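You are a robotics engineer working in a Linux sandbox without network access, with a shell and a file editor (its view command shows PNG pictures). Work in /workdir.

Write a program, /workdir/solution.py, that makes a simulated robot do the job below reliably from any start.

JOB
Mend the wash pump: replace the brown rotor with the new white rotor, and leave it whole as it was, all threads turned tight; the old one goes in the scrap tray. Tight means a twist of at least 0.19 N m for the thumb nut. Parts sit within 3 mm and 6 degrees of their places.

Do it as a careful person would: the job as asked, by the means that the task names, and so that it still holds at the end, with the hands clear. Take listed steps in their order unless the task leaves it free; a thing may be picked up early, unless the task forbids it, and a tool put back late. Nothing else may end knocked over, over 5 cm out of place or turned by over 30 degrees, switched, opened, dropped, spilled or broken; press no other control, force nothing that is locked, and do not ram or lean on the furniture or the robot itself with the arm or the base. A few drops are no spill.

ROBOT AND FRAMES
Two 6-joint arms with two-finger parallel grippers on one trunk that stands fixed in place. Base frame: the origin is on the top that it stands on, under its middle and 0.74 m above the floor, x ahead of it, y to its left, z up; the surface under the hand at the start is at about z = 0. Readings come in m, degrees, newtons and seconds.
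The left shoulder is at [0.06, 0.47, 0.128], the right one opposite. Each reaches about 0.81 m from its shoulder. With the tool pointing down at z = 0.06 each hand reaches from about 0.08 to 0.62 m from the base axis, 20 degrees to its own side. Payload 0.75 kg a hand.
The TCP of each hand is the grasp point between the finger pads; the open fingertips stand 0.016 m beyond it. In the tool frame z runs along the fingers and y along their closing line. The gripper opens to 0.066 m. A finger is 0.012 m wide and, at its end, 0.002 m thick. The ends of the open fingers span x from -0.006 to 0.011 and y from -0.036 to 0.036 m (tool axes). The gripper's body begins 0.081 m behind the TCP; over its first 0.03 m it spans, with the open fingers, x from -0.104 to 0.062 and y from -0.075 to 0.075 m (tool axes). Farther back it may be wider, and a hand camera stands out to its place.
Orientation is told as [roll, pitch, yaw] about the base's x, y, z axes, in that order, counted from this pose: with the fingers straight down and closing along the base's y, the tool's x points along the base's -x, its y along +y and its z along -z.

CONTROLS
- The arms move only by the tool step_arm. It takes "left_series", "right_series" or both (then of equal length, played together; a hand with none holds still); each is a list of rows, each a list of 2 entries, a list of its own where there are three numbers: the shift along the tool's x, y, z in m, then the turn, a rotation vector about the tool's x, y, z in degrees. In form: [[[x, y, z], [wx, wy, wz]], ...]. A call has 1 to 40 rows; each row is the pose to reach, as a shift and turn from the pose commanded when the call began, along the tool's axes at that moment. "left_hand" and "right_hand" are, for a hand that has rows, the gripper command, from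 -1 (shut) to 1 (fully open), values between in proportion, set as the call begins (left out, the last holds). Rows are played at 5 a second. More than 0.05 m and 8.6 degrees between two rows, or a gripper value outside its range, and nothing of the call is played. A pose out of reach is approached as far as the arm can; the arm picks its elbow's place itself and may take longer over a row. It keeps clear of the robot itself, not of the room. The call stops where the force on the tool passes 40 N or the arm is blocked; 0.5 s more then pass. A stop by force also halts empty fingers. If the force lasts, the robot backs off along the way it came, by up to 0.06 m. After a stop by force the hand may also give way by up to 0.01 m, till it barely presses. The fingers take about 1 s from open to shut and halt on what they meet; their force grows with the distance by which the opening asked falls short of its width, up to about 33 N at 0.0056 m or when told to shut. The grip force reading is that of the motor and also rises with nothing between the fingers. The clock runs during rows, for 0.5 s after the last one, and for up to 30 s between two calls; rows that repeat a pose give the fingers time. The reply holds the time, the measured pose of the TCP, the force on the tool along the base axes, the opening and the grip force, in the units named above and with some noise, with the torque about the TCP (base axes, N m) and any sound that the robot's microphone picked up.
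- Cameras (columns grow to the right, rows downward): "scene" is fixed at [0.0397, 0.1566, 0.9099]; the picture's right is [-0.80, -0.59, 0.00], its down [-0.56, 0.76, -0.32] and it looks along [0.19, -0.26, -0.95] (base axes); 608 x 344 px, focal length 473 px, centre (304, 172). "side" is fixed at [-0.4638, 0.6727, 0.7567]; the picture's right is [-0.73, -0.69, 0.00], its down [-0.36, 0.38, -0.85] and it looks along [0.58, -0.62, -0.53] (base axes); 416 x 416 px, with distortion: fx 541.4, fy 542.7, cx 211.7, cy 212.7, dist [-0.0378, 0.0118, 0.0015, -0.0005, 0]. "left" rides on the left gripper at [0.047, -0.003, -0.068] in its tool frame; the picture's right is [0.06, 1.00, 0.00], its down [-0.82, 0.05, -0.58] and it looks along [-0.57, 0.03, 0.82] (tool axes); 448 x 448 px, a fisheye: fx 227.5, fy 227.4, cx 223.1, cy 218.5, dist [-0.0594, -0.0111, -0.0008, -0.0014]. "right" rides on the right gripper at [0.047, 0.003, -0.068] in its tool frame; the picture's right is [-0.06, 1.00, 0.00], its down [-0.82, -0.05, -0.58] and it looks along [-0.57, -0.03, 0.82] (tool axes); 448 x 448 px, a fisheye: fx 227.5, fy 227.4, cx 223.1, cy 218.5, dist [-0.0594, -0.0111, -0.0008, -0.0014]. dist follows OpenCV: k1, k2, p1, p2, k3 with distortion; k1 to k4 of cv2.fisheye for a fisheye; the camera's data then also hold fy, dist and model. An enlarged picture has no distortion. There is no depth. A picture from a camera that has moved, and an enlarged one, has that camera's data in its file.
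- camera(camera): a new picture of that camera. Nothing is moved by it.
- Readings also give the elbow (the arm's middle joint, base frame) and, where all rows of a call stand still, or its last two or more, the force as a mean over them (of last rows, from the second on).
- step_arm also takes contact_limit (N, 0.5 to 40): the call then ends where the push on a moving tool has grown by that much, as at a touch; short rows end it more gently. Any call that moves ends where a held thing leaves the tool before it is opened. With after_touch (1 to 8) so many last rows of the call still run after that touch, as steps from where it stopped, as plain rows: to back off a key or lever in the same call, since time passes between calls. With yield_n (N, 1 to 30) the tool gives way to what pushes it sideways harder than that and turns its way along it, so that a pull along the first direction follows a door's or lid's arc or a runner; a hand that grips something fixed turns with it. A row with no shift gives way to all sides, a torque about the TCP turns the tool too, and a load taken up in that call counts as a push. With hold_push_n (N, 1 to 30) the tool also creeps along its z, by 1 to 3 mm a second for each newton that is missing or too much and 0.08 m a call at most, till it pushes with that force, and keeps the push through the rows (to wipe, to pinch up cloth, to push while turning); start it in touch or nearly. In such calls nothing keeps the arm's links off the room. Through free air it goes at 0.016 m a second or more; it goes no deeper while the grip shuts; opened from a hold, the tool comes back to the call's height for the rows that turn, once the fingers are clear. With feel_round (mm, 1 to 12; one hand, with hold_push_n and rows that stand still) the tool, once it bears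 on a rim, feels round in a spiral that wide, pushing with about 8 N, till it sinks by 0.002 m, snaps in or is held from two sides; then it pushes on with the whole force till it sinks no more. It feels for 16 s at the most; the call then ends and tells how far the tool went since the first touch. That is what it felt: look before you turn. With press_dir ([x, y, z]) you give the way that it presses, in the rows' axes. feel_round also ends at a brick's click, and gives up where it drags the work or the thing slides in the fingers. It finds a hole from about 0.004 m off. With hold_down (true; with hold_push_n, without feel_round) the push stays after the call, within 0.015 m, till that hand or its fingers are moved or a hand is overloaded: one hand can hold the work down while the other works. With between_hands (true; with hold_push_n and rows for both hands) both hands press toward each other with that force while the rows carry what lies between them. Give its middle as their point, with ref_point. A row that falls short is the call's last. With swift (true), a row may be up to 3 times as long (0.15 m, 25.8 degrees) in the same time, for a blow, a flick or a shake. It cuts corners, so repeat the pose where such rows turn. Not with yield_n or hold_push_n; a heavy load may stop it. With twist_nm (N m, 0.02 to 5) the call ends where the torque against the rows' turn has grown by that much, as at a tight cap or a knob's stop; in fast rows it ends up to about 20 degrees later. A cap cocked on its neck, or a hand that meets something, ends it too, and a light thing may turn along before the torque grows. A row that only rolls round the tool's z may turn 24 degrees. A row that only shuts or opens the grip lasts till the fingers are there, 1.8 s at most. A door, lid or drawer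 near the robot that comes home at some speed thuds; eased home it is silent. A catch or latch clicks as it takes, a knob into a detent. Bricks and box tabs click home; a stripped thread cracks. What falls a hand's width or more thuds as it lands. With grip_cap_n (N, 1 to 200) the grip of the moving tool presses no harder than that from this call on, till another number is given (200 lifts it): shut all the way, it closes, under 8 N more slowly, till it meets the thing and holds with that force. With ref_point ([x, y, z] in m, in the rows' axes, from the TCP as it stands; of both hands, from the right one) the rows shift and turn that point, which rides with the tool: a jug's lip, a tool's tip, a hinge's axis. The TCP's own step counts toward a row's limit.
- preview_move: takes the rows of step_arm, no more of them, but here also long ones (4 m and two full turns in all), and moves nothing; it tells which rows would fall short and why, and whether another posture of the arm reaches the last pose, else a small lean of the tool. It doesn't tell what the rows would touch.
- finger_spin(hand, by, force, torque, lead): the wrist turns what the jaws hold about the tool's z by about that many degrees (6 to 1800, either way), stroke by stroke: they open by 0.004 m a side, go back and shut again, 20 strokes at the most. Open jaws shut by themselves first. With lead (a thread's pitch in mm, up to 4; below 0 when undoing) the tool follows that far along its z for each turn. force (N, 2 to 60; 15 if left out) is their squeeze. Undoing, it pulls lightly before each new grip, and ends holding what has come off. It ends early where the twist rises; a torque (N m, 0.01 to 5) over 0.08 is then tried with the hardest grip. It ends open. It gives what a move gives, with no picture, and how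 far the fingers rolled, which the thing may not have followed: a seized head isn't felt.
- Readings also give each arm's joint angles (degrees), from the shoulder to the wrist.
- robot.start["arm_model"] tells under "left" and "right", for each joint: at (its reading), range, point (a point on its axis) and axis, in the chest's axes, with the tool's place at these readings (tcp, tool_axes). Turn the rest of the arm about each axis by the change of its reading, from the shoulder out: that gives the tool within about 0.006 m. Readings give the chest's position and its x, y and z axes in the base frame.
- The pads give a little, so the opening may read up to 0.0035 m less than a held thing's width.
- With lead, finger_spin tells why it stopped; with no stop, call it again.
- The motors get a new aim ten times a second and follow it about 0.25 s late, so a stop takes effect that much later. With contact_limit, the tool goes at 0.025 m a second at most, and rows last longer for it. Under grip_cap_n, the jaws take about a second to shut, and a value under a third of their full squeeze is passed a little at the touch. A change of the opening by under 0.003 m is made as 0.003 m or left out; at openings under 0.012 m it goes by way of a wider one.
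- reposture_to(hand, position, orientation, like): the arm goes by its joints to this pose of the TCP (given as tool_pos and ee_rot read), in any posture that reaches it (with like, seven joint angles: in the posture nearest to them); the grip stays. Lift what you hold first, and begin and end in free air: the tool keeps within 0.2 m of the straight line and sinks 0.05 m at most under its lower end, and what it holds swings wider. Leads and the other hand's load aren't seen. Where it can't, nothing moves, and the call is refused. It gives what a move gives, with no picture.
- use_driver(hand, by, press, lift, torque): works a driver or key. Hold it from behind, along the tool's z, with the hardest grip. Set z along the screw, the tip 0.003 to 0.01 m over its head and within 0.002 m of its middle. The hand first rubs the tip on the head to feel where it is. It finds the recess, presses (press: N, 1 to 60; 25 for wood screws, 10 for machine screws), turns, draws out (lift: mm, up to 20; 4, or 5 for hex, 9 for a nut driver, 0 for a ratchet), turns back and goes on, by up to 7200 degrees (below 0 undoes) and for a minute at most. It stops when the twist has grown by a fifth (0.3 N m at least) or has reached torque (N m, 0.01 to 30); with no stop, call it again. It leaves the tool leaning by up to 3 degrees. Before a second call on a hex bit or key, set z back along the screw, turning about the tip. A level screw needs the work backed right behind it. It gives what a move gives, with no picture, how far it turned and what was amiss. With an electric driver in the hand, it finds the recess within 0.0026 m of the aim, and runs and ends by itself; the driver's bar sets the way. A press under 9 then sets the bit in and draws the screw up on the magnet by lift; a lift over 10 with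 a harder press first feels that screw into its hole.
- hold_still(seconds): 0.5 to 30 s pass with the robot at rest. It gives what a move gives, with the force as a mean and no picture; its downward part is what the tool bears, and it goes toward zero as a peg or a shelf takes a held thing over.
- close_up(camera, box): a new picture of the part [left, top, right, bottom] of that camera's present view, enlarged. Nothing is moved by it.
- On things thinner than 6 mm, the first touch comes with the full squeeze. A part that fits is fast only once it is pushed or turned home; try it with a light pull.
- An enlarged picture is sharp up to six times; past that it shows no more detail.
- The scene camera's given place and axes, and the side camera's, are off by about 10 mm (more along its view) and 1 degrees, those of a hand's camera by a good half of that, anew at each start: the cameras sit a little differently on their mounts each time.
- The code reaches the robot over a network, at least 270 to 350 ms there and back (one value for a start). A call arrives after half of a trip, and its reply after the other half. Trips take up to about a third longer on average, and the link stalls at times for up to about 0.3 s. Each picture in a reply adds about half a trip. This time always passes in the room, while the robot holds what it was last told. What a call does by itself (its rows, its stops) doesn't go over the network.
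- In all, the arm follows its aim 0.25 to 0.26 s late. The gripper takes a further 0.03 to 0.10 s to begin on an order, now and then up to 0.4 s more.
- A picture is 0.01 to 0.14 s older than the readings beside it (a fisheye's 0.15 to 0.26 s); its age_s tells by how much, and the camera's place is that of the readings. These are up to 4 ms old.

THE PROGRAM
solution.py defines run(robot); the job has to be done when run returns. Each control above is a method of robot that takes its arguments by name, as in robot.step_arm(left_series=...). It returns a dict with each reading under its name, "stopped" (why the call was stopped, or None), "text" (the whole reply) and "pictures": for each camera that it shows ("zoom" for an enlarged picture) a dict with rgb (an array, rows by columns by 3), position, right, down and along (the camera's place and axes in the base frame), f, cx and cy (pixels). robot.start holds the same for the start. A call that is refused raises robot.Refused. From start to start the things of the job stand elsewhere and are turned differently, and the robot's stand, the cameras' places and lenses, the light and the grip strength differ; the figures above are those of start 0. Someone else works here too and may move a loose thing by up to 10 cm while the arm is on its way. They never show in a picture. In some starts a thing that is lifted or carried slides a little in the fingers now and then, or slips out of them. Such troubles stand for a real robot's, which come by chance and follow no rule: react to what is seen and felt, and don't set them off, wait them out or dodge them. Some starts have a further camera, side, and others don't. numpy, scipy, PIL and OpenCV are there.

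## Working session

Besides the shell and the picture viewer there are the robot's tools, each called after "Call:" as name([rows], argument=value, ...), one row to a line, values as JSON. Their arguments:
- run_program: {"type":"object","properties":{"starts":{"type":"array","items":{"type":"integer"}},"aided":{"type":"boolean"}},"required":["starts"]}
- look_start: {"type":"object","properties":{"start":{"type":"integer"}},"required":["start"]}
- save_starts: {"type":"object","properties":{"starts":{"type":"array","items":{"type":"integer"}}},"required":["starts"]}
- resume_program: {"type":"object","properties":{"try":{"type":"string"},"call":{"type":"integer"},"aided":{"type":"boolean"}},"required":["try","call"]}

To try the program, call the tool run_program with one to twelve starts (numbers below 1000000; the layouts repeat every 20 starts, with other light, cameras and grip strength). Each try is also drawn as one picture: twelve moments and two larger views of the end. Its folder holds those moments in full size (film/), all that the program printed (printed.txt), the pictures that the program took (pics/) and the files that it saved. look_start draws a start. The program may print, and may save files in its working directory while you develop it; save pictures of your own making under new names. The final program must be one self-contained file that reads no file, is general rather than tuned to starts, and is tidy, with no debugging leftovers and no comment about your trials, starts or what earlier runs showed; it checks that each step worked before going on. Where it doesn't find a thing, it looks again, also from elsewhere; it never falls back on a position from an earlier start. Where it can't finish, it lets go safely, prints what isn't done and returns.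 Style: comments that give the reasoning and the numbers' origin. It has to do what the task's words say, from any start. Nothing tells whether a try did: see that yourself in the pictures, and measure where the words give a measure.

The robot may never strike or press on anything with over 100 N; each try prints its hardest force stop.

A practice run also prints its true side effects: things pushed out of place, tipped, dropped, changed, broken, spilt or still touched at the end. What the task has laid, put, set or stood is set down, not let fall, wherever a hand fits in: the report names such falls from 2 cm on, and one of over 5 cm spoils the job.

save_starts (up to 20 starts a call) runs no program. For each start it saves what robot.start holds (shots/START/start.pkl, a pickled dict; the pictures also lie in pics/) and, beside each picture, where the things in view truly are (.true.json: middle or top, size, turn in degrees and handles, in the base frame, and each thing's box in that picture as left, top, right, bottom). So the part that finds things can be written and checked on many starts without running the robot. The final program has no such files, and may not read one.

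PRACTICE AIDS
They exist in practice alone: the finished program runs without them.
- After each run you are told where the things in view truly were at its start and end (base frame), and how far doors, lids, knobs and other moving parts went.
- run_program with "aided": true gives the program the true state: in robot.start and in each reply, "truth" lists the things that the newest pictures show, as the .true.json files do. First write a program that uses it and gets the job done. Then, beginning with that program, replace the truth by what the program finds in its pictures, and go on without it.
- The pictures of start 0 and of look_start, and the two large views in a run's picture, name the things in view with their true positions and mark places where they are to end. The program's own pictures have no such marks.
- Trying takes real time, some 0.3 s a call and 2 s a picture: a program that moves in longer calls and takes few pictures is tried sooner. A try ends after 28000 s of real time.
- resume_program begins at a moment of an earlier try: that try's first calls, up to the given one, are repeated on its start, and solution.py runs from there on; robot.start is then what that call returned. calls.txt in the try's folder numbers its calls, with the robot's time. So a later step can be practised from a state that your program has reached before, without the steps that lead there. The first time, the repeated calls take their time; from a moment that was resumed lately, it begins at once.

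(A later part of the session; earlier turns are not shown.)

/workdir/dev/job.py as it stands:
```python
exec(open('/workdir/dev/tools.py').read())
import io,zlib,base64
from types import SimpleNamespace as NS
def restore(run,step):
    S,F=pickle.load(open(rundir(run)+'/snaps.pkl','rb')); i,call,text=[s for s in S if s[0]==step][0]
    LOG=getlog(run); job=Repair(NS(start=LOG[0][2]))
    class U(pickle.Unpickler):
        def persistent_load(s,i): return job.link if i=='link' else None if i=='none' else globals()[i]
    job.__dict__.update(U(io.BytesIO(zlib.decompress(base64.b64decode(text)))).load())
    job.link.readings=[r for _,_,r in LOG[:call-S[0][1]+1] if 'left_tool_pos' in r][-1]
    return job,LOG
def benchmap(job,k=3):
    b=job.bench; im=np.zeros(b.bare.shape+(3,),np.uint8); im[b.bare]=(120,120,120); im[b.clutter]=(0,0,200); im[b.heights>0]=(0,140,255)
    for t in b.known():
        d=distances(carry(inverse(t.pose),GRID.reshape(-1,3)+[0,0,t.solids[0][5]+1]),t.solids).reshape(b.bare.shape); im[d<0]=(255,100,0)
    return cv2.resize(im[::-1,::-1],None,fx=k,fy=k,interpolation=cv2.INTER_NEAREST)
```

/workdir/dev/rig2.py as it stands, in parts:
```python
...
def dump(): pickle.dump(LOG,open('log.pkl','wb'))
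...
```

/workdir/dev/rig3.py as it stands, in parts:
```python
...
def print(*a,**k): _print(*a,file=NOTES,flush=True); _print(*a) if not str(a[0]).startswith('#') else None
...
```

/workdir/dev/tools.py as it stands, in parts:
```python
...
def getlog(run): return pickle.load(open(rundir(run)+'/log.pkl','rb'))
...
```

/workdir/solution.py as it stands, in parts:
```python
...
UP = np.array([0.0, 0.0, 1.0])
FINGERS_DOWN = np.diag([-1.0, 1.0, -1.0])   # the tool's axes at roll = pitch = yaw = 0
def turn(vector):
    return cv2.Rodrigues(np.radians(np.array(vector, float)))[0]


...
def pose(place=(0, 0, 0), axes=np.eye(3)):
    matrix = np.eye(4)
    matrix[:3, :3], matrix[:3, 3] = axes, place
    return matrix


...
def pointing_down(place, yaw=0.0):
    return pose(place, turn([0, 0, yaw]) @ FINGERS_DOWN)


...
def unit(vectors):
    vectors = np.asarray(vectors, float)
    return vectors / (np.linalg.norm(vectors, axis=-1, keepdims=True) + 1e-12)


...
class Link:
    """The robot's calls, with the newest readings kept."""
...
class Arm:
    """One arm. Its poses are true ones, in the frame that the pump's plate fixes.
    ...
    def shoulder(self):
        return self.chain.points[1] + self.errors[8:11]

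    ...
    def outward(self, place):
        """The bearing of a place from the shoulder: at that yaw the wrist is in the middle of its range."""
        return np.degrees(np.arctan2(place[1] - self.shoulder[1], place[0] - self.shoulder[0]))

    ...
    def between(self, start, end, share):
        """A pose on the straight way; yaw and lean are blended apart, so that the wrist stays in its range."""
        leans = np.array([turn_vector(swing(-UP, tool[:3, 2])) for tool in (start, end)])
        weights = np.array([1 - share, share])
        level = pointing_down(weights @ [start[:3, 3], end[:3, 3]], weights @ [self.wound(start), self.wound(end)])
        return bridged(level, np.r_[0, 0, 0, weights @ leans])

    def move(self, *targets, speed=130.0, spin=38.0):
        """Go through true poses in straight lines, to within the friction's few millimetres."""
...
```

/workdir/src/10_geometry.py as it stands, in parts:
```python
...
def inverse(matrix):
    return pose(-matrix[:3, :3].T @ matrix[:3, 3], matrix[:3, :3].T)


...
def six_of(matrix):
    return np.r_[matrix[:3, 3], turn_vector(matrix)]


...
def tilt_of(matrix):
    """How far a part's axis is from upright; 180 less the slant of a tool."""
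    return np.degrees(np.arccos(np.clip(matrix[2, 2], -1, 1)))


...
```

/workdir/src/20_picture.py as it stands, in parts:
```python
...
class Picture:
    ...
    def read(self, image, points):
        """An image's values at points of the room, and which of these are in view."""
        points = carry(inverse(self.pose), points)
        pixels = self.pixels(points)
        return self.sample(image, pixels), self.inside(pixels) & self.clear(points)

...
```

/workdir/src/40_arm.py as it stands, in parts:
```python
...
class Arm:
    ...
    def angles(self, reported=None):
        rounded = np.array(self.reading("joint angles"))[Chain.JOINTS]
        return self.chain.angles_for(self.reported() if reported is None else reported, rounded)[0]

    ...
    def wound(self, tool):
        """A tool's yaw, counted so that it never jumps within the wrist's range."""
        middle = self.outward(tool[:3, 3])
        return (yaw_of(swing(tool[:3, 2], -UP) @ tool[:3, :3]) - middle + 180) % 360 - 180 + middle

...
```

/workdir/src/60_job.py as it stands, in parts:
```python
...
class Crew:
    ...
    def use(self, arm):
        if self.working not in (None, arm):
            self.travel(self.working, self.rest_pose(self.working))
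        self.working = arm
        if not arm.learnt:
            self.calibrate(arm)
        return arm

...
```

Call:
run_program(starts=[20,21,22,23,24,26,28,29,31,33,36,37], aided=true)

```text
start 20: the program ran to its end; ended at 1716 s after 627 calls; force stops 0; side effects: none; picture: runs/018_start20/film.png
truly, at the start (base frame, m): pump motor middle [0.156, 0.03, 0.055], turned -90.0 degrees; white rotor middle [0.29, 0.13, 0.023], turned -134.0 degrees; diffuser ring middle [0.17, 0.03, 0.071], turned -90.0 degrees; pump housing middle [0.186, 0.03, 0.086], turned -90.0 degrees; thumb nut middle [0.17, 0.082, 0.097], turned -90.0 degrees; thumb nut middle [0.17, -0.022, 0.097], turned -90.0 degrees; brown rotor middle [0.17, 0.03, 0.055], turned -90.0 degrees; scrap top [0.274, -0.157, 0.004], turned -77.0 degrees; leaflet middle [0.496, -0.004, 0.133], turned -81.0 degrees; scrap tray middle [0.274, -0.157, 0.015], turned -77.0 degrees
truly, at the end (base frame, m): pump motor middle [0.155, 0.03, 0.055], turned -90.0 degrees; white rotor middle [0.277, 0.099, 0.014], turned -103.0 degrees; diffuser ring middle [0.15, 0.279, 0.013], turned -90.0 degrees; pump housing middle [0.088, 0.196, 0.028], turned -89.0 degrees; thumb nut middle [0.183, 0.197, 0.007], turned 78.0 degrees; thumb nut middle [0.216, 0.247, 0.007], turned 79.0 degrees; brown rotor middle [0.278, -0.156, 0.027], turned -112.0 degrees; scrap top [0.274, -0.157, 0.004], turned -77.0 degrees; scrap tray middle [0.274, -0.157, 0.015], turned -77.0 degrees
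injected slip white rotorcarry; trying again
the white rotor is nowhere to be seen; trying again
the white rotor is nowhere to be seen; trying again
Stopped, since the white rotor is nowhere to be seen. Not done: put in the white rotor, put in the diffuser ring, put in the housing, screw on the first thumb nut, screw on the second thumb nut, check that the first thumb nut is tight, take the hands away.
real 1914 cpu 241

start 21: the program ran to its end; ended at 1766 s after 647 calls; force stops 0; side effects: none; picture: runs/018_start21/film.png
truly, at the start (base frame, m): pump motor middle [0.206, 0.03, 0.055], turned -90.0 degrees; white rotor middle [0.155, -0.1, 0.023], turned -164.0 degrees; diffuser ring middle [0.22, 0.03, 0.071], turned -90.0 degrees; pump housing middle [0.236, 0.03, 0.086], turned -90.0 degrees; thumb nut middle [0.22, 0.082, 0.097], turned -90.0 degrees; thumb nut middle [0.22, -0.022, 0.097], turned -90.0 degrees; brown rotor middle [0.22, 0.03, 0.055], turned -90.0 degrees; scrap top [0.335, -0.171, 0.004], turned -96.0 degrees; scrap tray middle [0.335, -0.171, 0.015], turned -96.0 degrees; leaflet middle [0.594, -0.086, 0.133], turned -83.0 degrees
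truly, at the end (base frame, m): pump motor middle [0.206, 0.03, 0.055], turned -90.0 degrees; white rotor middle [0.179, -0.076, 0.014], turned 48.0 degrees; diffuser ring middle [0.192, 0.269, 0.013], turned -89.0 degrees; pump housing middle [0.129, 0.207, 0.028], turned -89.0 degrees; thumb nut middle [0.224, 0.206, 0.007], turned 157.0 degrees; thumb nut middle [0.153, -0.075, 0.007], turned -49.0 degrees; brown rotor middle [0.332, -0.171, 0.027], turned -114.0 degrees; scrap top [0.335, -0.171, 0.004], turned -96.0 degrees; scrap tray middle [0.335, -0.171, 0.015], turned -96.0 degrees
injected slip first thumb nuttop; trying again
the fingers have lost the first thumb nut; trying again
injected slip second thumb nutcarry; trying again
injected slip white rotorcarry; trying again
the white rotor is nowhere to be seen; trying again
the white rotor is nowhere to be seen; trying again
Stopped, since the white rotor is nowhere to be seen. Not done: put in the white rotor, put in the diffuser ring, put in the housing, screw on the first thumb nut, screw on the second thumb nut, check that the first thumb nut is tight, take the hands away.
real 2010 cpu 248

start 22: the program ran to its end; ended at 1431 s after 504 calls; force stops 0; side effects: wj rotor worn was dropped, not set down; picture: runs/018_start22/film.png
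truly, at the start (base frame, m): pump motor middle [0.156, 0.08, 0.055], turned -90.0 degrees; white rotor middle [0.076, 0.204, 0.023], turned -120.0 degrees; pump housing middle [0.186, 0.08, 0.086], turned -90.0 degrees; thumb nut middle [0.17, 0.132, 0.097], turned -90.0 degrees; thumb nut middle [0.17, 0.028, 0.097], turned -90.0 degrees; scrap top [0.23, -0.181, 0.004], turned -82.0 degrees; leaflet middle [0.456, -0.013, 0.133], turned -83.0 degrees; scrap tray middle [0.23, -0.181, 0.015], turned -82.0 degrees
truly, at the end (base frame, m): pump motor middle [0.155, 0.079, 0.055], turned -90.0 degrees; white rotor middle [0.076, 0.204, 0.023], turned -120.0 degrees; diffuser ring middle [0.36, 0.323, 0.013], turned -90.0 degrees; pump housing middle [0.246, 0.354, 0.028], turned -89.0 degrees; thumb nut middle [0.198, 0.242, 0.007], turned 76.0 degrees; thumb nut middle [0.15, 0.275, 0.007], turned 9.0 degrees; brown rotor middle [-0.06, -0.028, 0.014], turned -117.0 degrees; scrap top [0.23, -0.181, 0.004], turned -82.0 degrees; scrap tray middle [0.23, -0.181, 0.015], turned -82.0 degrees
injected slip brown rotorcarry; trying again
the brown rotor is nowhere to be seen; trying again
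the brown rotor is nowhere to be seen; trying again
Stopped, since the brown rotor is nowhere to be seen. Not done: put the brown rotor in the scrap tray, put in the white rotor, put in the diffuser ring, put in the housing, screw on the first thumb nut, screw on the second thumb nut, check that the first thumb nut is tight, take the hands away.
real 1674 cpu 199

start 23: the program ran to its end; ended at 2006 s after 690 calls; force stops 0; side effects: none; picture: runs/018_start23/film.png
truly, at the start (base frame, m): pump motor middle [0.206, 0.08, 0.055], turned -90.0 degrees; white rotor middle [0.095, 0.059, 0.023], turned 41.0 degrees; diffuser ring middle [0.22, 0.08, 0.071], turned -90.0 degrees; pump housing middle [0.236, 0.08, 0.086], turned -90.0 degrees; thumb nut middle [0.22, 0.132, 0.097], turned -90.0 degrees; thumb nut middle [0.22, 0.028, 0.097], turned -90.0 degrees; brown rotor middle [0.22, 0.08, 0.055], turned -90.0 degrees; scrap top [0.355, -0.044, 0.004], turned -111.0 degrees; scrap tray middle [0.355, -0.044, 0.015], turned -111.0 degrees; leaflet middle [0.569, 0.14, 0.133], turned -93.0 degrees
truly, at the end (base frame, m): pump motor middle [0.206, 0.08, 0.055], turned -91.0 degrees; white rotor middle [0.219, 0.08, 0.055], turned 32.0 degrees; pump housing middle [0.236, 0.079, 0.086], turned -91.0 degrees; thumb nut middle [0.221, 0.132, 0.097], turned 119.0 degrees; thumb nut middle [0.219, 0.028, 0.097], turned -176.0 degrees; brown rotor middle [0.364, -0.004, 0.027], turned -111.0 degrees; scrap top [0.355, -0.044, 0.004], turned -111.0 degrees; leaflet middle [0.569, 0.14, 0.133], turned -93.0 degrees
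the left arm was stopped: stopped in row 5 (left hand): the held thing left the tool; the commanded pose is now the measured one; trying again
injected slip housingtop; trying again
injected slip diffuser ringtop; trying again
injected slip white rotortop; trying again
The pump is mended; twist on the nuts: 0.32 N m and 0.36 N m
real 2470 cpu 99

start 24: the program ran to its end; ended at 900 s after 330 calls; force stops 0; side effects: wj rotor worn was dropped, not set down; picture: runs/018_start24/film.png
truly, at the start (base frame, m): pump motor middle [0.256, 0.08, 0.055], turned -90.0 degrees; white rotor middle [0.381, 0.216, 0.023], turned 173.0 degrees; diffuser ring middle [0.27, 0.08, 0.071], turned -90.0 degrees; pump housing middle [0.286, 0.08, 0.086], turned -90.0 degrees; thumb nut middle [0.27, 0.132, 0.097], turned -90.0 degrees; thumb nut middle [0.27, 0.028, 0.097], turned -90.0 degrees; brown rotor middle [0.27, 0.08, 0.055], turned -90.0 degrees; scrap top [0.314, -0.162, 0.004], turned -104.0 degrees; scrap tray middle [0.314, -0.162, 0.015], turned -104.0 degrees; leaflet middle [0.596, 0.031, 0.133], turned -85.0 degrees
truly, at the end (base frame, m): pump motor middle [0.255, 0.08, 0.055], turned -90.0 degrees; white rotor middle [0.381, 0.216, 0.023], turned 173.0 degrees; diffuser ring middle [0.327, 0.268, 0.013], turned -91.0 degrees; pump housing middle [0.275, 0.359, 0.028], turned -90.0 degrees; thumb nut middle [0.247, 0.249, 0.007], turned 72.0 degrees; thumb nut middle [0.183, 0.246, 0.007], turned 70.0 degrees; brown rotor middle [0.079, 0.006, 0.014], turned -84.0 degrees; scrap top [0.314, -0.162, 0.004], turned -104.0 degrees; scrap tray middle [0.314, -0.162, 0.015], turned -104.0 degrees
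injected slip diffuser ringtop; trying again
injected slip brown rotorcarry; trying again
the right arm has no clear way; trying again
the right arm has no clear way; trying again
Stopped, since the right arm has no clear way. Not done: put the brown rotor in the scrap tray, put in the white rotor, put in the diffuser ring, put in the housing, screw on the first thumb nut, screw on the second thumb nut, check that the first thumb nut is tight, take the hands away.
real 1083 cpu 89

start 26: the program ran to its end; ended at 2180 s after 734 calls; force stops 0; side effects: none; picture: runs/018_start26/film.png
truly, at the start (base frame, m): pump motor middle [0.206, 0.03, 0.055], turned -90.0 degrees; white rotor middle [0.332, -0.035, 0.023], turned -126.0 degrees; diffuser ring middle [0.22, 0.03, 0.071], turned -90.0 degrees; pump housing middle [0.236, 0.03, 0.086], turned -90.0 degrees; thumb nut middle [0.22, 0.082, 0.097], turned -90.0 degrees; thumb nut middle [0.22, -0.022, 0.097], turned -90.0 degrees; brown rotor middle [0.22, 0.03, 0.055], turned -90.0 degrees; scrap top [0.34, -0.218, 0.004], turned -90.0 degrees; scrap tray middle [0.34, -0.218, 0.015], turned -90.0 degrees; leaflet middle [0.523, 0.112, 0.133], turned -81.0 degrees
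truly, at the end (base frame, m): pump motor middle [0.206, 0.03, 0.055], turned -91.0 degrees; white rotor middle [0.22, 0.03, 0.055], turned -114.0 degrees; pump housing middle [0.236, 0.029, 0.086], turned -91.0 degrees; thumb nut middle [0.221, 0.082, 0.097], turned 94.0 degrees; thumb nut middle [0.219, -0.022, 0.097], turned -27.0 degrees; brown rotor middle [0.337, -0.214, 0.027], turned -125.0 degrees; scrap top [0.34, -0.218, 0.004], turned -90.0 degrees; scrap tray middle [0.34, -0.218, 0.015], turned -90.0 degrees
injected slip first thumb nutcarry; trying again
injected slip second thumb nuttop; trying again
the fingers have lost the second thumb nut; trying again
the fingers have lost the second thumb nut; trying again
the second thumb nut does not come free; trying again
injected slip housingtop; trying again
The pump is mended; twist on the nuts: 0.37 N m and 0.39 N m
real 2608 cpu 88

start 28: the program ran to its end; ended at 1738 s after 612 calls; force stops 0; side effects: none; picture: runs/018_start28/film.png
truly, at the start (base frame, m): pump motor middle [0.256, 0.13, 0.055], turned -90.0 degrees; white rotor middle [0.168, 0.05, 0.023], turned 107.0 degrees; diffuser ring middle [0.27, 0.13, 0.071], turned -90.0 degrees; pump housing middle [0.286, 0.13, 0.086], turned -90.0 degrees; thumb nut middle [0.27, 0.182, 0.097], turned -90.0 degrees; thumb nut middle [0.27, 0.078, 0.097], turned -90.0 degrees; scrap top [0.301, -0.148, 0.004], turned -116.0 degrees; scrap tray middle [0.301, -0.148, 0.015], turned -116.0 degrees; leaflet middle [0.653, 0.18, 0.133], turned -85.0 degrees
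truly, at the end (base frame, m): pump motor middle [0.256, 0.13, 0.055], turned -91.0 degrees; white rotor middle [0.271, 0.13, 0.055], turned 122.0 degrees; pump housing middle [0.286, 0.13, 0.086], turned -91.0 degrees; thumb nut middle [0.271, 0.182, 0.097], turned 145.0 degrees; thumb nut middle [0.269, 0.078, 0.097], turned -168.0 degrees; brown rotor middle [0.299, -0.145, 0.027], turned -106.0 degrees; scrap top [0.301, -0.148, 0.004], turned -116.0 degrees; scrap tray middle [0.301, -0.148, 0.015], turned -116.0 degrees
injected slip housingtop; trying again
injected slip diffuser ringtop; trying again
injected slip first thumb nutcarry; trying again
The pump is mended; twist on the nuts: 0.34 N m and 0.32 N m
real 2183 cpu 73

start 29: the program ran to its end; ended at 2704 s after 873 calls; force stops 0; side effects: none; picture: runs/018_start29/film.png
truly, at the start (base frame, m): pump motor middle [0.156, -0.02, 0.055], turned -90.0 degrees; white rotor middle [0.274, -0.123, 0.023], turned -96.0 degrees; pump housing middle [0.186, -0.02, 0.086], turned -90.0 degrees; thumb nut middle [0.17, 0.032, 0.097], turned -90.0 degrees; thumb nut middle [0.17, -0.072, 0.097], turned -90.0 degrees; brown rotor middle [0.17, -0.02, 0.055], turned -90.0 degrees; scrap top [0.235, -0.247, 0.004], turned -86.0 degrees; leaflet middle [0.457, -0.06, 0.133], turned -77.0 degrees; scrap tray middle [0.235, -0.247, 0.015], turned -86.0 degrees
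truly, at the end (base frame, m): pump motor middle [0.156, -0.02, 0.055], turned -91.0 degrees; white rotor middle [0.17, -0.02, 0.055], turned -74.0 degrees; diffuser ring middle [0.17, -0.02, 0.071], turned -92.0 degrees; pump housing middle [0.186, -0.02, 0.086], turned -91.0 degrees; thumb nut middle [0.171, 0.032, 0.097], turned 88.0 degrees; thumb nut middle [0.169, -0.072, 0.097], turned -151.0 degrees; brown rotor middle [0.241, -0.251, 0.027], turned -155.0 degrees; scrap top [0.235, -0.247, 0.004], turned -86.0 degrees; scrap tray middle [0.235, -0.247, 0.015], turned -86.0 degrees
injected slip brown rotorcarry; trying again
injected slip housingcarry; trying again
injected slip first thumb nutcarry; trying again
the left arm was stopped: stopped in row 5 (left hand): the held thing left the tool; the commanded pose is now the measured one; trying again
the left arm was stopped: stopped in row 8 (left hand): the held thing left the tool; the commanded pose is now the measured one; trying again
the left arm has no clear way; trying again
The pump is mended; twist on the nuts: 0.30 N m and 0.31 N m
real 3235 cpu 205

start 31: the program ran to its end; ended at 1721 s after 705 calls; force stops 0; side effects: none; picture: runs/018_start31/film.png
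truly, at the start (base frame, m): pump motor middle [0.256, 0.13, 0.055], turned -90.0 degrees; white rotor middle [0.409, 0.112, 0.023], turned -76.0 degrees; pump housing middle [0.286, 0.13, 0.086], turned -90.0 degrees; thumb nut middle [0.27, 0.182, 0.097], turned -90.0 degrees; thumb nut middle [0.27, 0.078, 0.097], turned -90.0 degrees; scrap top [0.453, -0.037, 0.004], turned -80.0 degrees; scrap tray middle [0.453, -0.037, 0.015], turned -80.0 degrees; leaflet middle [0.641, 0.077, 0.133], turned -90.0 degrees
truly, at the end (base frame, m): pump motor middle [0.256, 0.129, 0.055], turned -90.0 degrees; white rotor middle [0.409, 0.112, 0.023], turned -76.0 degrees; diffuser ring middle [0.27, 0.364, 0.013], turned -98.0 degrees; pump housing middle [0.142, 0.268, 0.028], turned -90.0 degrees; thumb nut middle [0.238, 0.3, 0.007], turned 83.0 degrees; thumb nut middle [0.302, 0.301, 0.007], turned 72.0 degrees; brown rotor middle [0.281, -0.499, 0.023], turned -104.0 degrees; scrap top [0.453, -0.037, 0.004], turned -80.0 degrees
injected slip first thumb nutcarry; trying again
injected slip brown rotorcarry; trying again
the right arm was stopped: stopped in row 5 (right hand): the held thing left the tool; the commanded pose is now the measured one; trying again
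the right arm was stopped: stopped in row 9 (right hand): the held thing left the tool; the commanded pose is now the measured one; trying again
Stopped, since fifteen attempts have failed. Not done: put the brown rotor in the scrap tray, put in the white rotor, put in the diffuser ring, put in the housing, screw on the first thumb nut, screw on the second thumb nut, check that the first thumb nut is tight, take the hands away.
real 1944 cpu 137

start 33: the program ran to its end; ended at 1862 s after 665 calls; force stops 0; side effects: none; picture: runs/018_start33/film.png
truly, at the start (base frame, m): pump motor middle [0.256, 0.08, 0.055], turned -90.0 degrees; white rotor middle [0.137, 0.128, 0.023], turned 77.0 degrees; diffuser ring middle [0.27, 0.08, 0.071], turned -90.0 degrees; pump housing middle [0.286, 0.08, 0.086], turned -90.0 degrees; thumb nut middle [0.27, 0.132, 0.097], turned -90.0 degrees; thumb nut middle [0.27, 0.028, 0.097], turned -90.0 degrees; scrap top [0.328, -0.17, 0.004], turned -83.0 degrees; scrap tray middle [0.328, -0.17, 0.015], turned -83.0 degrees; leaflet middle [0.551, 0.018, 0.133], turned -82.0 degrees
truly, at the end (base frame, m): pump motor middle [0.256, 0.08, 0.055], turned -91.0 degrees; white rotor middle [0.27, 0.08, 0.055], turned 79.0 degrees; pump housing middle [0.286, 0.079, 0.086], turned -91.0 degrees; thumb nut middle [0.271, 0.132, 0.097], turned 149.0 degrees; thumb nut middle [0.269, 0.028, 0.097], turned 141.0 degrees; brown rotor middle [0.324, -0.186, 0.027], turned -112.0 degrees; scrap top [0.328, -0.179, 0.004], turned -79.0 degrees; scrap tray middle [0.328, -0.179, 0.015], turned -79.0 degrees
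injected slip second thumb nutcarry; trying again
injected slip diffuser ringtop; trying again
injected slip white rotorcarry; trying again
the diffuser ring is no longer where it was; trying again
The pump is mended; twist on the nuts: 0.37 N m and 0.31 N m
real 2206 cpu 83

start 36: the program ran to its end; ended at 183 s after 81 calls; force stops 0; side effects: none; picture: runs/018_start36/film.png
truly, at the start (base frame, m): pump motor middle [0.156, 0.03, 0.055], turned -90.0 degrees; white rotor middle [-0.073, -0.117, 0.023], turned -5.0 degrees; pump housing middle [0.186, 0.03, 0.086], turned -90.0 degrees; thumb nut middle [0.17, 0.082, 0.097], turned -90.0 degrees; thumb nut middle [0.17, -0.022, 0.097], turned -90.0 degrees; brown rotor middle [0.17, 0.03, 0.055], turned -90.0 degrees; scrap top [0.262, -0.177, 0.004], turned -109.0 degrees; scrap tray middle [0.262, -0.177, 0.015], turned -109.0 degrees; leaflet middle [0.52, 0.047, 0.133], turned -99.0 degrees
truly, at the end (base frame, m): pump motor middle [0.156, 0.03, 0.055], turned -90.0 degrees; white rotor middle [-0.073, -0.117, 0.023], turned -5.0 degrees; pump housing middle [0.186, 0.03, 0.086], turned -90.0 degrees; thumb nut middle [0.17, 0.082, 0.097], turned -90.0 degrees; thumb nut middle [0.17, -0.022, 0.097], turned -90.0 degrees; brown rotor middle [0.17, 0.03, 0.055], turned -90.0 degrees; scrap top [0.262, -0.177, 0.004], turned -109.0 degrees; scrap tray middle [0.262, -0.177, 0.015], turned -109.0 degrees
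the robot has refused a call: row 1 steps farther than a row can; nothing moved; trying again
the robot has refused a call: row 1 steps farther than a row can; nothing moved; trying again
Stopped, since the robot has refused a call: row 1 steps farther than a row can; nothing moved. Not done: find bare bench for the parts, take off the first thumb nut, take off the second thumb nut, take off the housing, take off the diffuser ring, put the brown rotor in the scrap tray, put in the white rotor, put in the diffuser ring, put in the housing, screw on the first thumb nut, screw on the second thumb nut, check that the first thumb nut is tight, take the hands away.
the robot has refused a call: row 1 steps farther than a row can; nothing moved; trying again
the robot has refused a call: row 1 steps farther than a row can; nothing moved; trying again
real 215 cpu 36

start 37: the program ran to its end; ended at 1894 s after 662 calls; force stops 0; side effects: none; picture: runs/018_start37/film.png
truly, at the start (base frame, m): pump motor middle [0.256, 0.08, 0.055], turned -90.0 degrees; white rotor middle [0.177, -0.13, 0.023], turned 161.0 degrees; diffuser ring middle [0.27, 0.08, 0.071], turned -90.0 degrees; pump housing middle [0.286, 0.08, 0.086], turned -90.0 degrees; thumb nut middle [0.27, 0.132, 0.097], turned -90.0 degrees; thumb nut middle [0.27, 0.028, 0.097], turned -90.0 degrees; scrap top [0.338, -0.138, 0.004], turned -85.0 degrees; scrap tray middle [0.338, -0.138, 0.015], turned -85.0 degrees; leaflet middle [0.561, -0.015, 0.133], turned -80.0 degrees
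truly, at the end (base frame, m): pump motor middle [0.256, 0.08, 0.055], turned -91.0 degrees; white rotor middle [0.271, 0.08, 0.055], turned 158.0 degrees; pump housing middle [0.285, 0.079, 0.086], turned -91.0 degrees; thumb nut middle [0.271, 0.132, 0.097], turned 120.0 degrees; thumb nut middle [0.269, 0.028, 0.097], turned -169.0 degrees; brown rotor middle [0.333, -0.143, 0.027], turned -109.0 degrees; scrap top [0.338, -0.138, 0.004], turned -85.0 degrees; scrap tray middle [0.338, -0.138, 0.015], turned -85.0 degrees
injected slip first thumb nuttop; trying again
the first thumb nut is no longer where it was; trying again
injected slip housingcarry; trying again
injected slip first thumb nutcarry; trying again
The pump is mended; twist on the nuts: 0.35 N m and 0.32 N m
real 2303 cpu 98
```

```bash
cd /workdir && cut -c1-260 runs/018_start36/notes.txt | head -40; grep -n "refus" runs/018_start36/calls.txt | head -3; sed -n 70,90p runs/018_start36/calls.txt | cut -c1-200
```

```text
#-1 t=0 STEP 0 find the pump
#14 t=46 STEP 1 find the white rotor
#14 t=46 search white rotor
#15 t=46 calibrate left
#31 t=77 identify left white rotor 
#33 t=83 identify left white rotor 
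#36 t=88 identify left white rotor 
#44 t=112 calibrate right
#60 t=139 identify right white rotor 
#66 identify white rotor [ -77.82 -146.57   35.81] | t9 y-0 z-2 0.96/0.86 c0.87/0.81 141
#69 t=164 STEP 2 find bare bench for the parts
the robot has refused a call: row 1 steps farther than a row can; nothing moved; trying again
#70 t=171 back_off right
the robot has refused a call: row 1 steps farther than a row can; nothing moved; trying again
#71 t=173 back_off right
Stopped, since the robot has refused a call: row 1 steps farther than a row can; nothing moved. Not done: find bare bench for the parts, take off the first thumb nut, take off the second thumb nut, take off the housing, take off the diffuser ring, put the brow
#72 t=175 back_off right
the robot has refused a call: row 1 steps farther than a row can; nothing moved; trying again
#73 t=178 back_off right
the robot has refused a call: row 1 steps farther than a row can; nothing moved; trying again
#74 t=180 back_off right
real 215 cpu 36
70 170.7 s step_arm
71 172.9 s step_arm
72 175.2 s step_arm
73 177.5 s step_arm
74 179.8 s step_arm
75 182.1 s step_arm
```

```bash
cd /workdir && for s in 20 21; do echo == $s; sed -n '/INJECT white/,$p' runs/018_start$s/notes.txt | cut -c1-260 | head -40; done; echo == 31;  sed -n '/INJECT brown/,$p' runs/018_start31/notes.txt | cut -c1-230 | head -120
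```

```text
== 20
#274 INJECT white rotor carry [250.92 106.76  91.62] 0.0
injected slip white rotorcarry; trying again
#274 t=673 back_off left
#276 t=678 search white rotor
#280 t=683 identify left white rotor 
#286 identify white rotor [168.47  42.03  67.3 ] | t179 y-180 z105 0.50/0.32 c0.83/0.45 -115
#286 t=699 identify left white rotor 
#290 t=706 identify left white rotor 
#296 t=724 identify left white rotor 
#303 identify white rotor [159.19  47.47 101.05] | t0 y0 z63 0.41/0.13 c0.77/0.46 -180
#303 t=743 identify left white rotor 
#307 t=755 identify right white rotor 
#314 t=775 identify left white rotor 
#319 identify white rotor [167.33  45.3   70.84] | t179 y-180 z109 0.42/0.28 c0.59/0.36 -202
#319 t=788 identify left white rotor 
#322 t=799 identify left white rotor 
#328 t=813 identify right white rotor 
#332 t=827 identify left white rotor 
#340 identify white rotor [192.72  17.82   8.68] | t66 y-13 z-7 0.51/0.14 c0.36/0.99 -128
#342 t=863 identify right white rotor 
#349 t=881 identify left white rotor 
#355 identify white rotor [196.04  14.56   9.34] | t76 y125 z0 0.66/0.06 c0.45/0.85 -147
#357 t=908 identify right white rotor 
#368 t=943 identify left white rotor 
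#371 t=950 identify left white rotor 
#373 t=959 identify left white rotor 
the white rotor is nowhere to be seen; trying again
#377 t=968 back_off left
#377 t=968 search white rotor
#380 t=973 identify left white rotor 
#386 identify white rotor [167.91  40.51  66.28] | t179 y175 z104 0.50/0.29 c0.89/0.41 -131
#386 t=990 identify left white rotor 
#390 t=997 identify left white rotor 
#396 t=1017 identify left white rotor 
#400 t=1025 identify left white rotor 
#404 t=1038 identify right white rotor 
#411 t=1058 identify left white rotor 
#414 t=1064 identify left white rotor 
#416 t=1073 identify left white rotor 
#422 t=1088 identify right white rotor 
== 21
#374 INJECT white rotor carry [200.82  16.61  81.71] 0.0
injected slip white rotorcarry; trying again
#374 t=960 back_off left
#376 t=965 search white rotor
#376 t=965 identify left white rotor  
#384 identify white rotor [228.73  34.44  67.66] | t1 y-3 z30 0.44/0.22 c0.83/0.34 -123
#387 t=988 identify left white rotor 
#393 identify white rotor [228.34  33.42  68.91] | t179 y-180 z107 0.66/0.27 c0.85/0.39 -99
#393 t=1008 identify left white rotor 
#396 t=1016 identify left white rotor 
#401 t=1028 identify left white rotor 
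#407 identify white rotor [221.95  41.84 101.33] | t0 y0 z63 0.43/0.14 c0.82/0.64 -141 | t180 y180 z106 0.40/0.37 c0.81/0.58 -122
#409 t=1050 identify right white rotor 
#417 t=1072 identify left white rotor 
#423 identify white rotor [228.35  38.48  68.59] | t179 y180 z107 0.43/0.08 c0.64/0.25 -274
#425 t=1097 identify right white rotor 
#430 t=1112 identify left white rotor 
#437 t=1132 identify right white rotor 
#440 t=1137 identify right white rotor 
#446 t=1162 identify left white rotor 
#454 identify white rotor [209.69  38.39  24.04] | t73 y-126 z13 0.75/0.00 c0.26/0.25 -6
#454 t=1194 identify left white rotor 
#460 identify white rotor [226.41  28.04   3.25] | t89 y-115 z3 0.43/0.11 c0.44/0.34 -83
#460 t=1220 identify left white rotor 
#469 t=1260 identify left white rotor 
#471 t=1266 identify left white rotor 
the white rotor is nowhere to be seen; trying again
#475 t=1275 back_off left
#475 t=1275 search white rotor
#475 t=1275 identify left white rotor  
#483 identify white rotor [228.76  34.7   67.83] | t0 y4 z30 0.40/0.22 c0.41/0.23 -205
#486 t=1299 identify left white rotor 
#492 identify white rotor [235.01  27.7    4.58] | t88 y151 z3 0.51/0.18 c0.41/0.54 -76 | t73 y32 z12 0.47/0.10 c0.39/0.56 -115
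#492 t=1319 identify left white rotor 
#495 t=1328 identify left white rotor 
#501 t=1342 identify right white rotor 
#504 t=1348 identify right white rotor 
#511 t=1367 identify left white rotor 
#516 t=1382 identify right white rotor 
#521 t=1398 identify left white rotor 
== 31
#282 INJECT brown rotor carry [267.96  89.76 141.92] 0.0
injected slip brown rotorcarry; trying again
#282 t=712 back_off right
#283 t=715 search brown rotor
#290 t=740 identify left brown rotor 
#294 t=747 identify left brown rotor 
#297 t=754 identify left brown rotor 
#302 t=770 identify left brown rotor 
#308 identify brown rotor [ 31.63 148.25  15.04] | t77 y-125 z6 0.88/0.79 c0.98/0.98 185 | t122 y64 z30 0.42/0.32 c0.75/0.80 -105
#311 t=787 plan_righting left brown rotor
#321 t=828 lift left brown rotor
#323 t=830 park left
#348 t=916 lift right brown rotor
#350 t=918 scrap right
#354 t=927 park right
#378 t=988 lift right brown rotor
#380 t=990 scrap right
#383 t=996 park right
#406 t=1048 lift right brown rotor
#408 t=1051 scrap right
#411 t=1055 park right
#433 t=1112 lift right brown rotor
#435 t=1114 scrap right
#437 STOP step_arm stopped in row 5 (right hand): the held thing left the tool; the commanded pose is now the measured one
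the right arm was stopped: stopped in row 5 (right hand): the held thing left the tool; the commanded pose is now the measured one; trying again
#437 t=1118 back_off right
#438 t=1120 search brown rotor
#442 t=1125 identify right brown rotor 
#447 identify brown rotor [ 295.26 -495.15   39.26] | t1 y0 z1 0.92/0.90 c0.96/0.96 179
#459 t=1175 lift right brown rotor
#461 t=1178 scrap right
#464 t=1183 park right
#488 t=1242 lift right brown rotor
#490 t=1244 scrap right
#493 t=1249 park right
#516 t=1302 lift right brown rotor
#518 t=1305 scrap right
#521 t=1309 park right
#545 t=1368 lift right brown rotor
#547 t=1371 scrap right
#550 t=1375 park right
#573 t=1429 lift right brown rotor
#575 t=1432 scrap right
#578 t=1436 park right
#601 t=1490 lift right brown rotor
#603 t=1492 scrap right
#606 t=1497 park right
#629 t=1550 lift right brown rotor
#631 t=1553 scrap right
#634 t=1557 park right
#657 t=1612 lift right brown rotor
#659 t=1614 scrap right
#662 t=1619 park right
#663 STOP step_arm stopped in row 9 (right hand): the held thing left the tool; the commanded pose is now the measured one
the right arm was stopped: stopped in row 9 (right hand): the held thing left the tool; the commanded pose is now the measured one; trying again
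#663 t=1623 back_off right
#665 t=1628 search brown rotor
#669 t=1633 identify right brown rotor 
#674 identify brown rotor [ 313.82 -463.72   39.11] | t1 y0 z1 0.91/0.88 c0.96/0.97 173
#690 t=1688 lift right brown rotor
#692 t=1690 scrap right
#695 t=1695 park right
Stopped, since fifteen attempts have failed. Not done: put the brown rotor in the scrap tray, put in the white rotor, put in the diffuser ring, put in the housing, screw on the first thumb nut, screw on the second thumb nut, check
#702 t=1713 back_off right
real 1944 cpu 137
```

```bash
cd /workdir && cat > /tmp/f.py <<'EOF'
exec(open('/workdir/dev/job.py').read())
job,LOG=restore('/workdir/runs/018_start36',2)
a=job.right; print(a.tool,a.wound(a.tool),a.wound(a.aim),a.angles())
def play(cmds,**k):
    last=a.aim
    for c in cmds[:4]: print(six_of(inverse(last)@c)); last=c
    raise SystemExit
a.play=play
_m=a.move
def mv(*T): print([(t[:3,3],a.wound(t),180-tilt_of(t)) for t in T]); _m(*T)
a.move=mv
job.use(job.left)
EOF
python /tmp/f.py
```

```text
[[   0.49   -0.87    0.02  -77.76]
 [  -0.87   -0.49   -0.   -138.46]
 [   0.01   -0.02   -1.    113.82]
 [   0.      0.      0.      1.  ]] 119.02859162308938 111.32111220914882 [112.33   9.96 100.2   -4.9   69.91   2.48]
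[(array([ -77.76, -138.46,  240.  ]), np.float64(119.02859162308938), np.float64(1.3182308197488624)), (array([ -49.51, -191.39,  240.  ]), np.float64(118.0909838922097), np.float64(1.318230819692161)), (array([ 285.98, -482.71,  240.  ]), np.float64(0.0), np.float64(0.0)), (array([ 345.98, -482.71,  240.  ]), np.float64(0.0), np.float64(0.0))]
[  0.08  -2.64 -24.5    0.27   0.15   0.26]
[  0.13  -2.75 -24.49   0.27   0.15   0.26]
[  0.18  -2.87 -24.48   0.27   0.15   0.26]
[  0.23  -2.99 -24.46   0.27   0.15   0.26]
```

```bash
cd /workdir && cat > /tmp/f.py <<'EOF'
exec(open('/workdir/dev/job.py').read())
LOG=getlog('/workdir/runs/018_start36')
for n in (69,70,71,72):
    name,k,r=LOG[n]; print(n,name,len(k.get('right_series',[])),[l for l in r['text'].split('\n') if 'reach' in l],r.get('right_tool_pos'),r.get('right_joint angles'))
for d in sorted(glob.glob('/workdir/runs/018_*')):
    LOG=getlog(d)
    for n,(name,k,r) in enumerate(LOG):
        if 'out of reach' in r.get('text',''):
            side='left' if 'left_series' in k else 'right'
            print(d[-7:],n,side,np.array(r[side+'_joint angles'])[[0,1,3,4,5,6]],r[side+'_tool_pos'],[l for l in r['text'].split('\n') if 'out of reach' in l][0][55:260])
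EOF
python /tmp/f.py
```

```text
69 camera 0 [] None None
70 step_arm 20 ["right hand out of reach, approached as far as the arm can: row 4 (row 4: the arm would meet the robot's body; short by 0.015 m and 0.0 degrees)"] [-0.0734, -0.1005, 0.1861] [112.7, 7.6, 0.0, 88.7, -5.6, 85.1, 2.8]
71 step_arm 20 ["right hand out of reach, approached as far as the arm can: row 1 (row 1: the arm would meet the robot's body; short by 0.024 m and 0.0 degrees)"] [-0.0736, -0.1008, 0.187] [112.7, 7.6, 0.0, 88.5, -5.6, 85.3, 2.8]
72 step_arm 20 ["right hand out of reach, approached as far as the arm can: row 1 (row 1: the arm would meet the robot's body; short by 0.025 m and 0.0 degrees)"] [-0.0737, -0.1007, 0.1879] [112.7, 7.5, 0.0, 88.5, -5.6, 85.3, 2.8]
start36 70 right [112.7   7.6  88.7  -5.6  85.1   2.8] [-0.0734, -0.1005, 0.1861] an: row 4 (row 4: the arm would meet the robot's body; short by 0.015 m and 0.0 degrees)
start36 71 right [112.7   7.6  88.5  -5.6  85.3   2.8] [-0.0736, -0.1008, 0.187] an: row 1 (row 1: the arm would meet the robot's body; short by 0.024 m and 0.0 degrees)
start36 72 right [112.7   7.5  88.5  -5.6  85.3   2.8] [-0.0737, -0.1007, 0.1879] an: row 1 (row 1: the arm would meet the robot's body; short by 0.025 m and 0.0 degrees)
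start36 73 right [112.7   7.5  88.4  -5.6  85.3   2.8] [-0.0739, -0.1005, 0.1884] an: row 1 (row 1: the arm would meet the robot's body; short by 0.025 m and 0.0 degrees)
start36 74 right [112.8   7.4  88.3  -5.6  85.3   2.8] [-0.0741, -0.1005, 0.1889] an: row 1 (row 1: the arm would meet the robot's body; short by 0.024 m and 0.0 degrees)
start36 75 right [112.8   7.4  88.3  -5.6  85.4   2.8] [-0.0743, -0.1004, 0.1892] an: row 1 (row 1: the arm would meet the robot's body; short by 0.024 m and 0.0 degrees)
```

```bash
cd /workdir && cp solution.py dev/solution_018.py && cat > dev/x2.py <<'EOF'

import pickle,re
def run(robot):
    link=Link(robot); arm=Arm(link,'left'); other=Arm(link,'right'); OUT=[]
    for a in (arm,other): a.move(pointing_down((300,a.shoulder[1],260)))
    for z in (15,60,120,190,260,330):
        for start in ((200,110,0),(40,230,0),(-130,190,0),(230,0,0)):
            for dyaw,lean in ((0,0),(90,0),(-90,0),(150,0),(0,35)):
                start=np.array(start,float); way=-unit(start); yaw=arm.outward(start)+dyaw
                axes=turn([0,0,yaw])@FINGERS_DOWN
                if lean: axes=turn(np.cross(-UP,way)*lean)@axes
                T=[arm.between(arm.aim,pose(start+z*UP,axes),s) for s in (.33,.66)]+[pose(start+z*UP+5*k*way,axes) for k in range(38)]
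                rows=[six_of(inverse(arm.aim)@t) for t in T]
                try: r=robot.preview_move(left_series=[[(x[:3]/1000).tolist(),x[3:].tolist()] for x in rows])['text']
                except robot.Refused as e: r='REF '+str(e)
                OUT.append((z,start,dyaw,lean,T,r))
    print(OUT[0][-1]); print(OUT[70][-1])
    pickle.dump((OUT,robot.start),open('body.pkl','wb'))
EOF
cat src/*.py dev/x2.py > solution.py
```

```text
(no output)
```

Call:
run_program(starts=[16], aided=true)

```text
start 16: the program ran to its end; ended at 45 s after 122 calls; force stops 0; side effects: none; picture: runs/019_start16/film.png
truly, at the start (base frame, m): pump motor middle [0.156, 0.03, 0.055], turned -90.0 degrees; white rotor middle [-0.073, -0.117, 0.023], turned -5.0 degrees; diffuser ring middle [0.17, 0.03, 0.071], turned -90.0 degrees; pump housing middle [0.186, 0.03, 0.086], turned -90.0 degrees; thumb nut middle [0.17, 0.082, 0.097], turned -90.0 degrees; thumb nut middle [0.17, -0.022, 0.097], turned -90.0 degrees; brown rotor middle [0.17, 0.03, 0.055], turned -90.0 degrees; scrap top [0.262, -0.177, 0.004], turned -109.0 degrees; leaflet middle [0.52, 0.047, 0.133], turned -99.0 degrees; scrap tray middle [0.262, -0.177, 0.015], turned -109.0 degrees
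truly, at the end (base frame, m): pump motor middle [0.156, 0.03, 0.055], turned -90.0 degrees; white rotor middle [-0.073, -0.117, 0.023], turned -5.0 degrees; diffuser ring middle [0.17, 0.03, 0.071], turned -90.0 degrees; pump housing middle [0.186, 0.03, 0.086], turned -90.0 degrees; thumb nut middle [0.17, 0.082, 0.097], turned -90.0 degrees; thumb nut middle [0.17, -0.022, 0.097], turned -90.0 degrees; brown rotor middle [0.17, 0.03, 0.055], turned -90.0 degrees; scrap top [0.262, -0.177, 0.004], turned -109.0 degrees; scrap tray middle [0.262, -0.177, 0.015], turned -109.0 degrees
left hand would fall short: row 28, 29, 30, 31, 32, 33, 34, 35, 36, 37, 38, 39, 40 (row 28: the arm would meet the robot's body; short by 0.003 m and 0.0 degrees; no clear posture reaches the last pose from here)
left hand would fall short: row 27, 28, 29, 30, 31, 32, 33, 34, 35, 36, 37, 38, 39, 40 (row 27: the arm would meet the robot's body; short by 0.003 m and 0.0 degrees; no clear posture reaches the last pose from here; it does with the tool turned by [8.0, 12.0, 0.0] degrees about the base axes)
```

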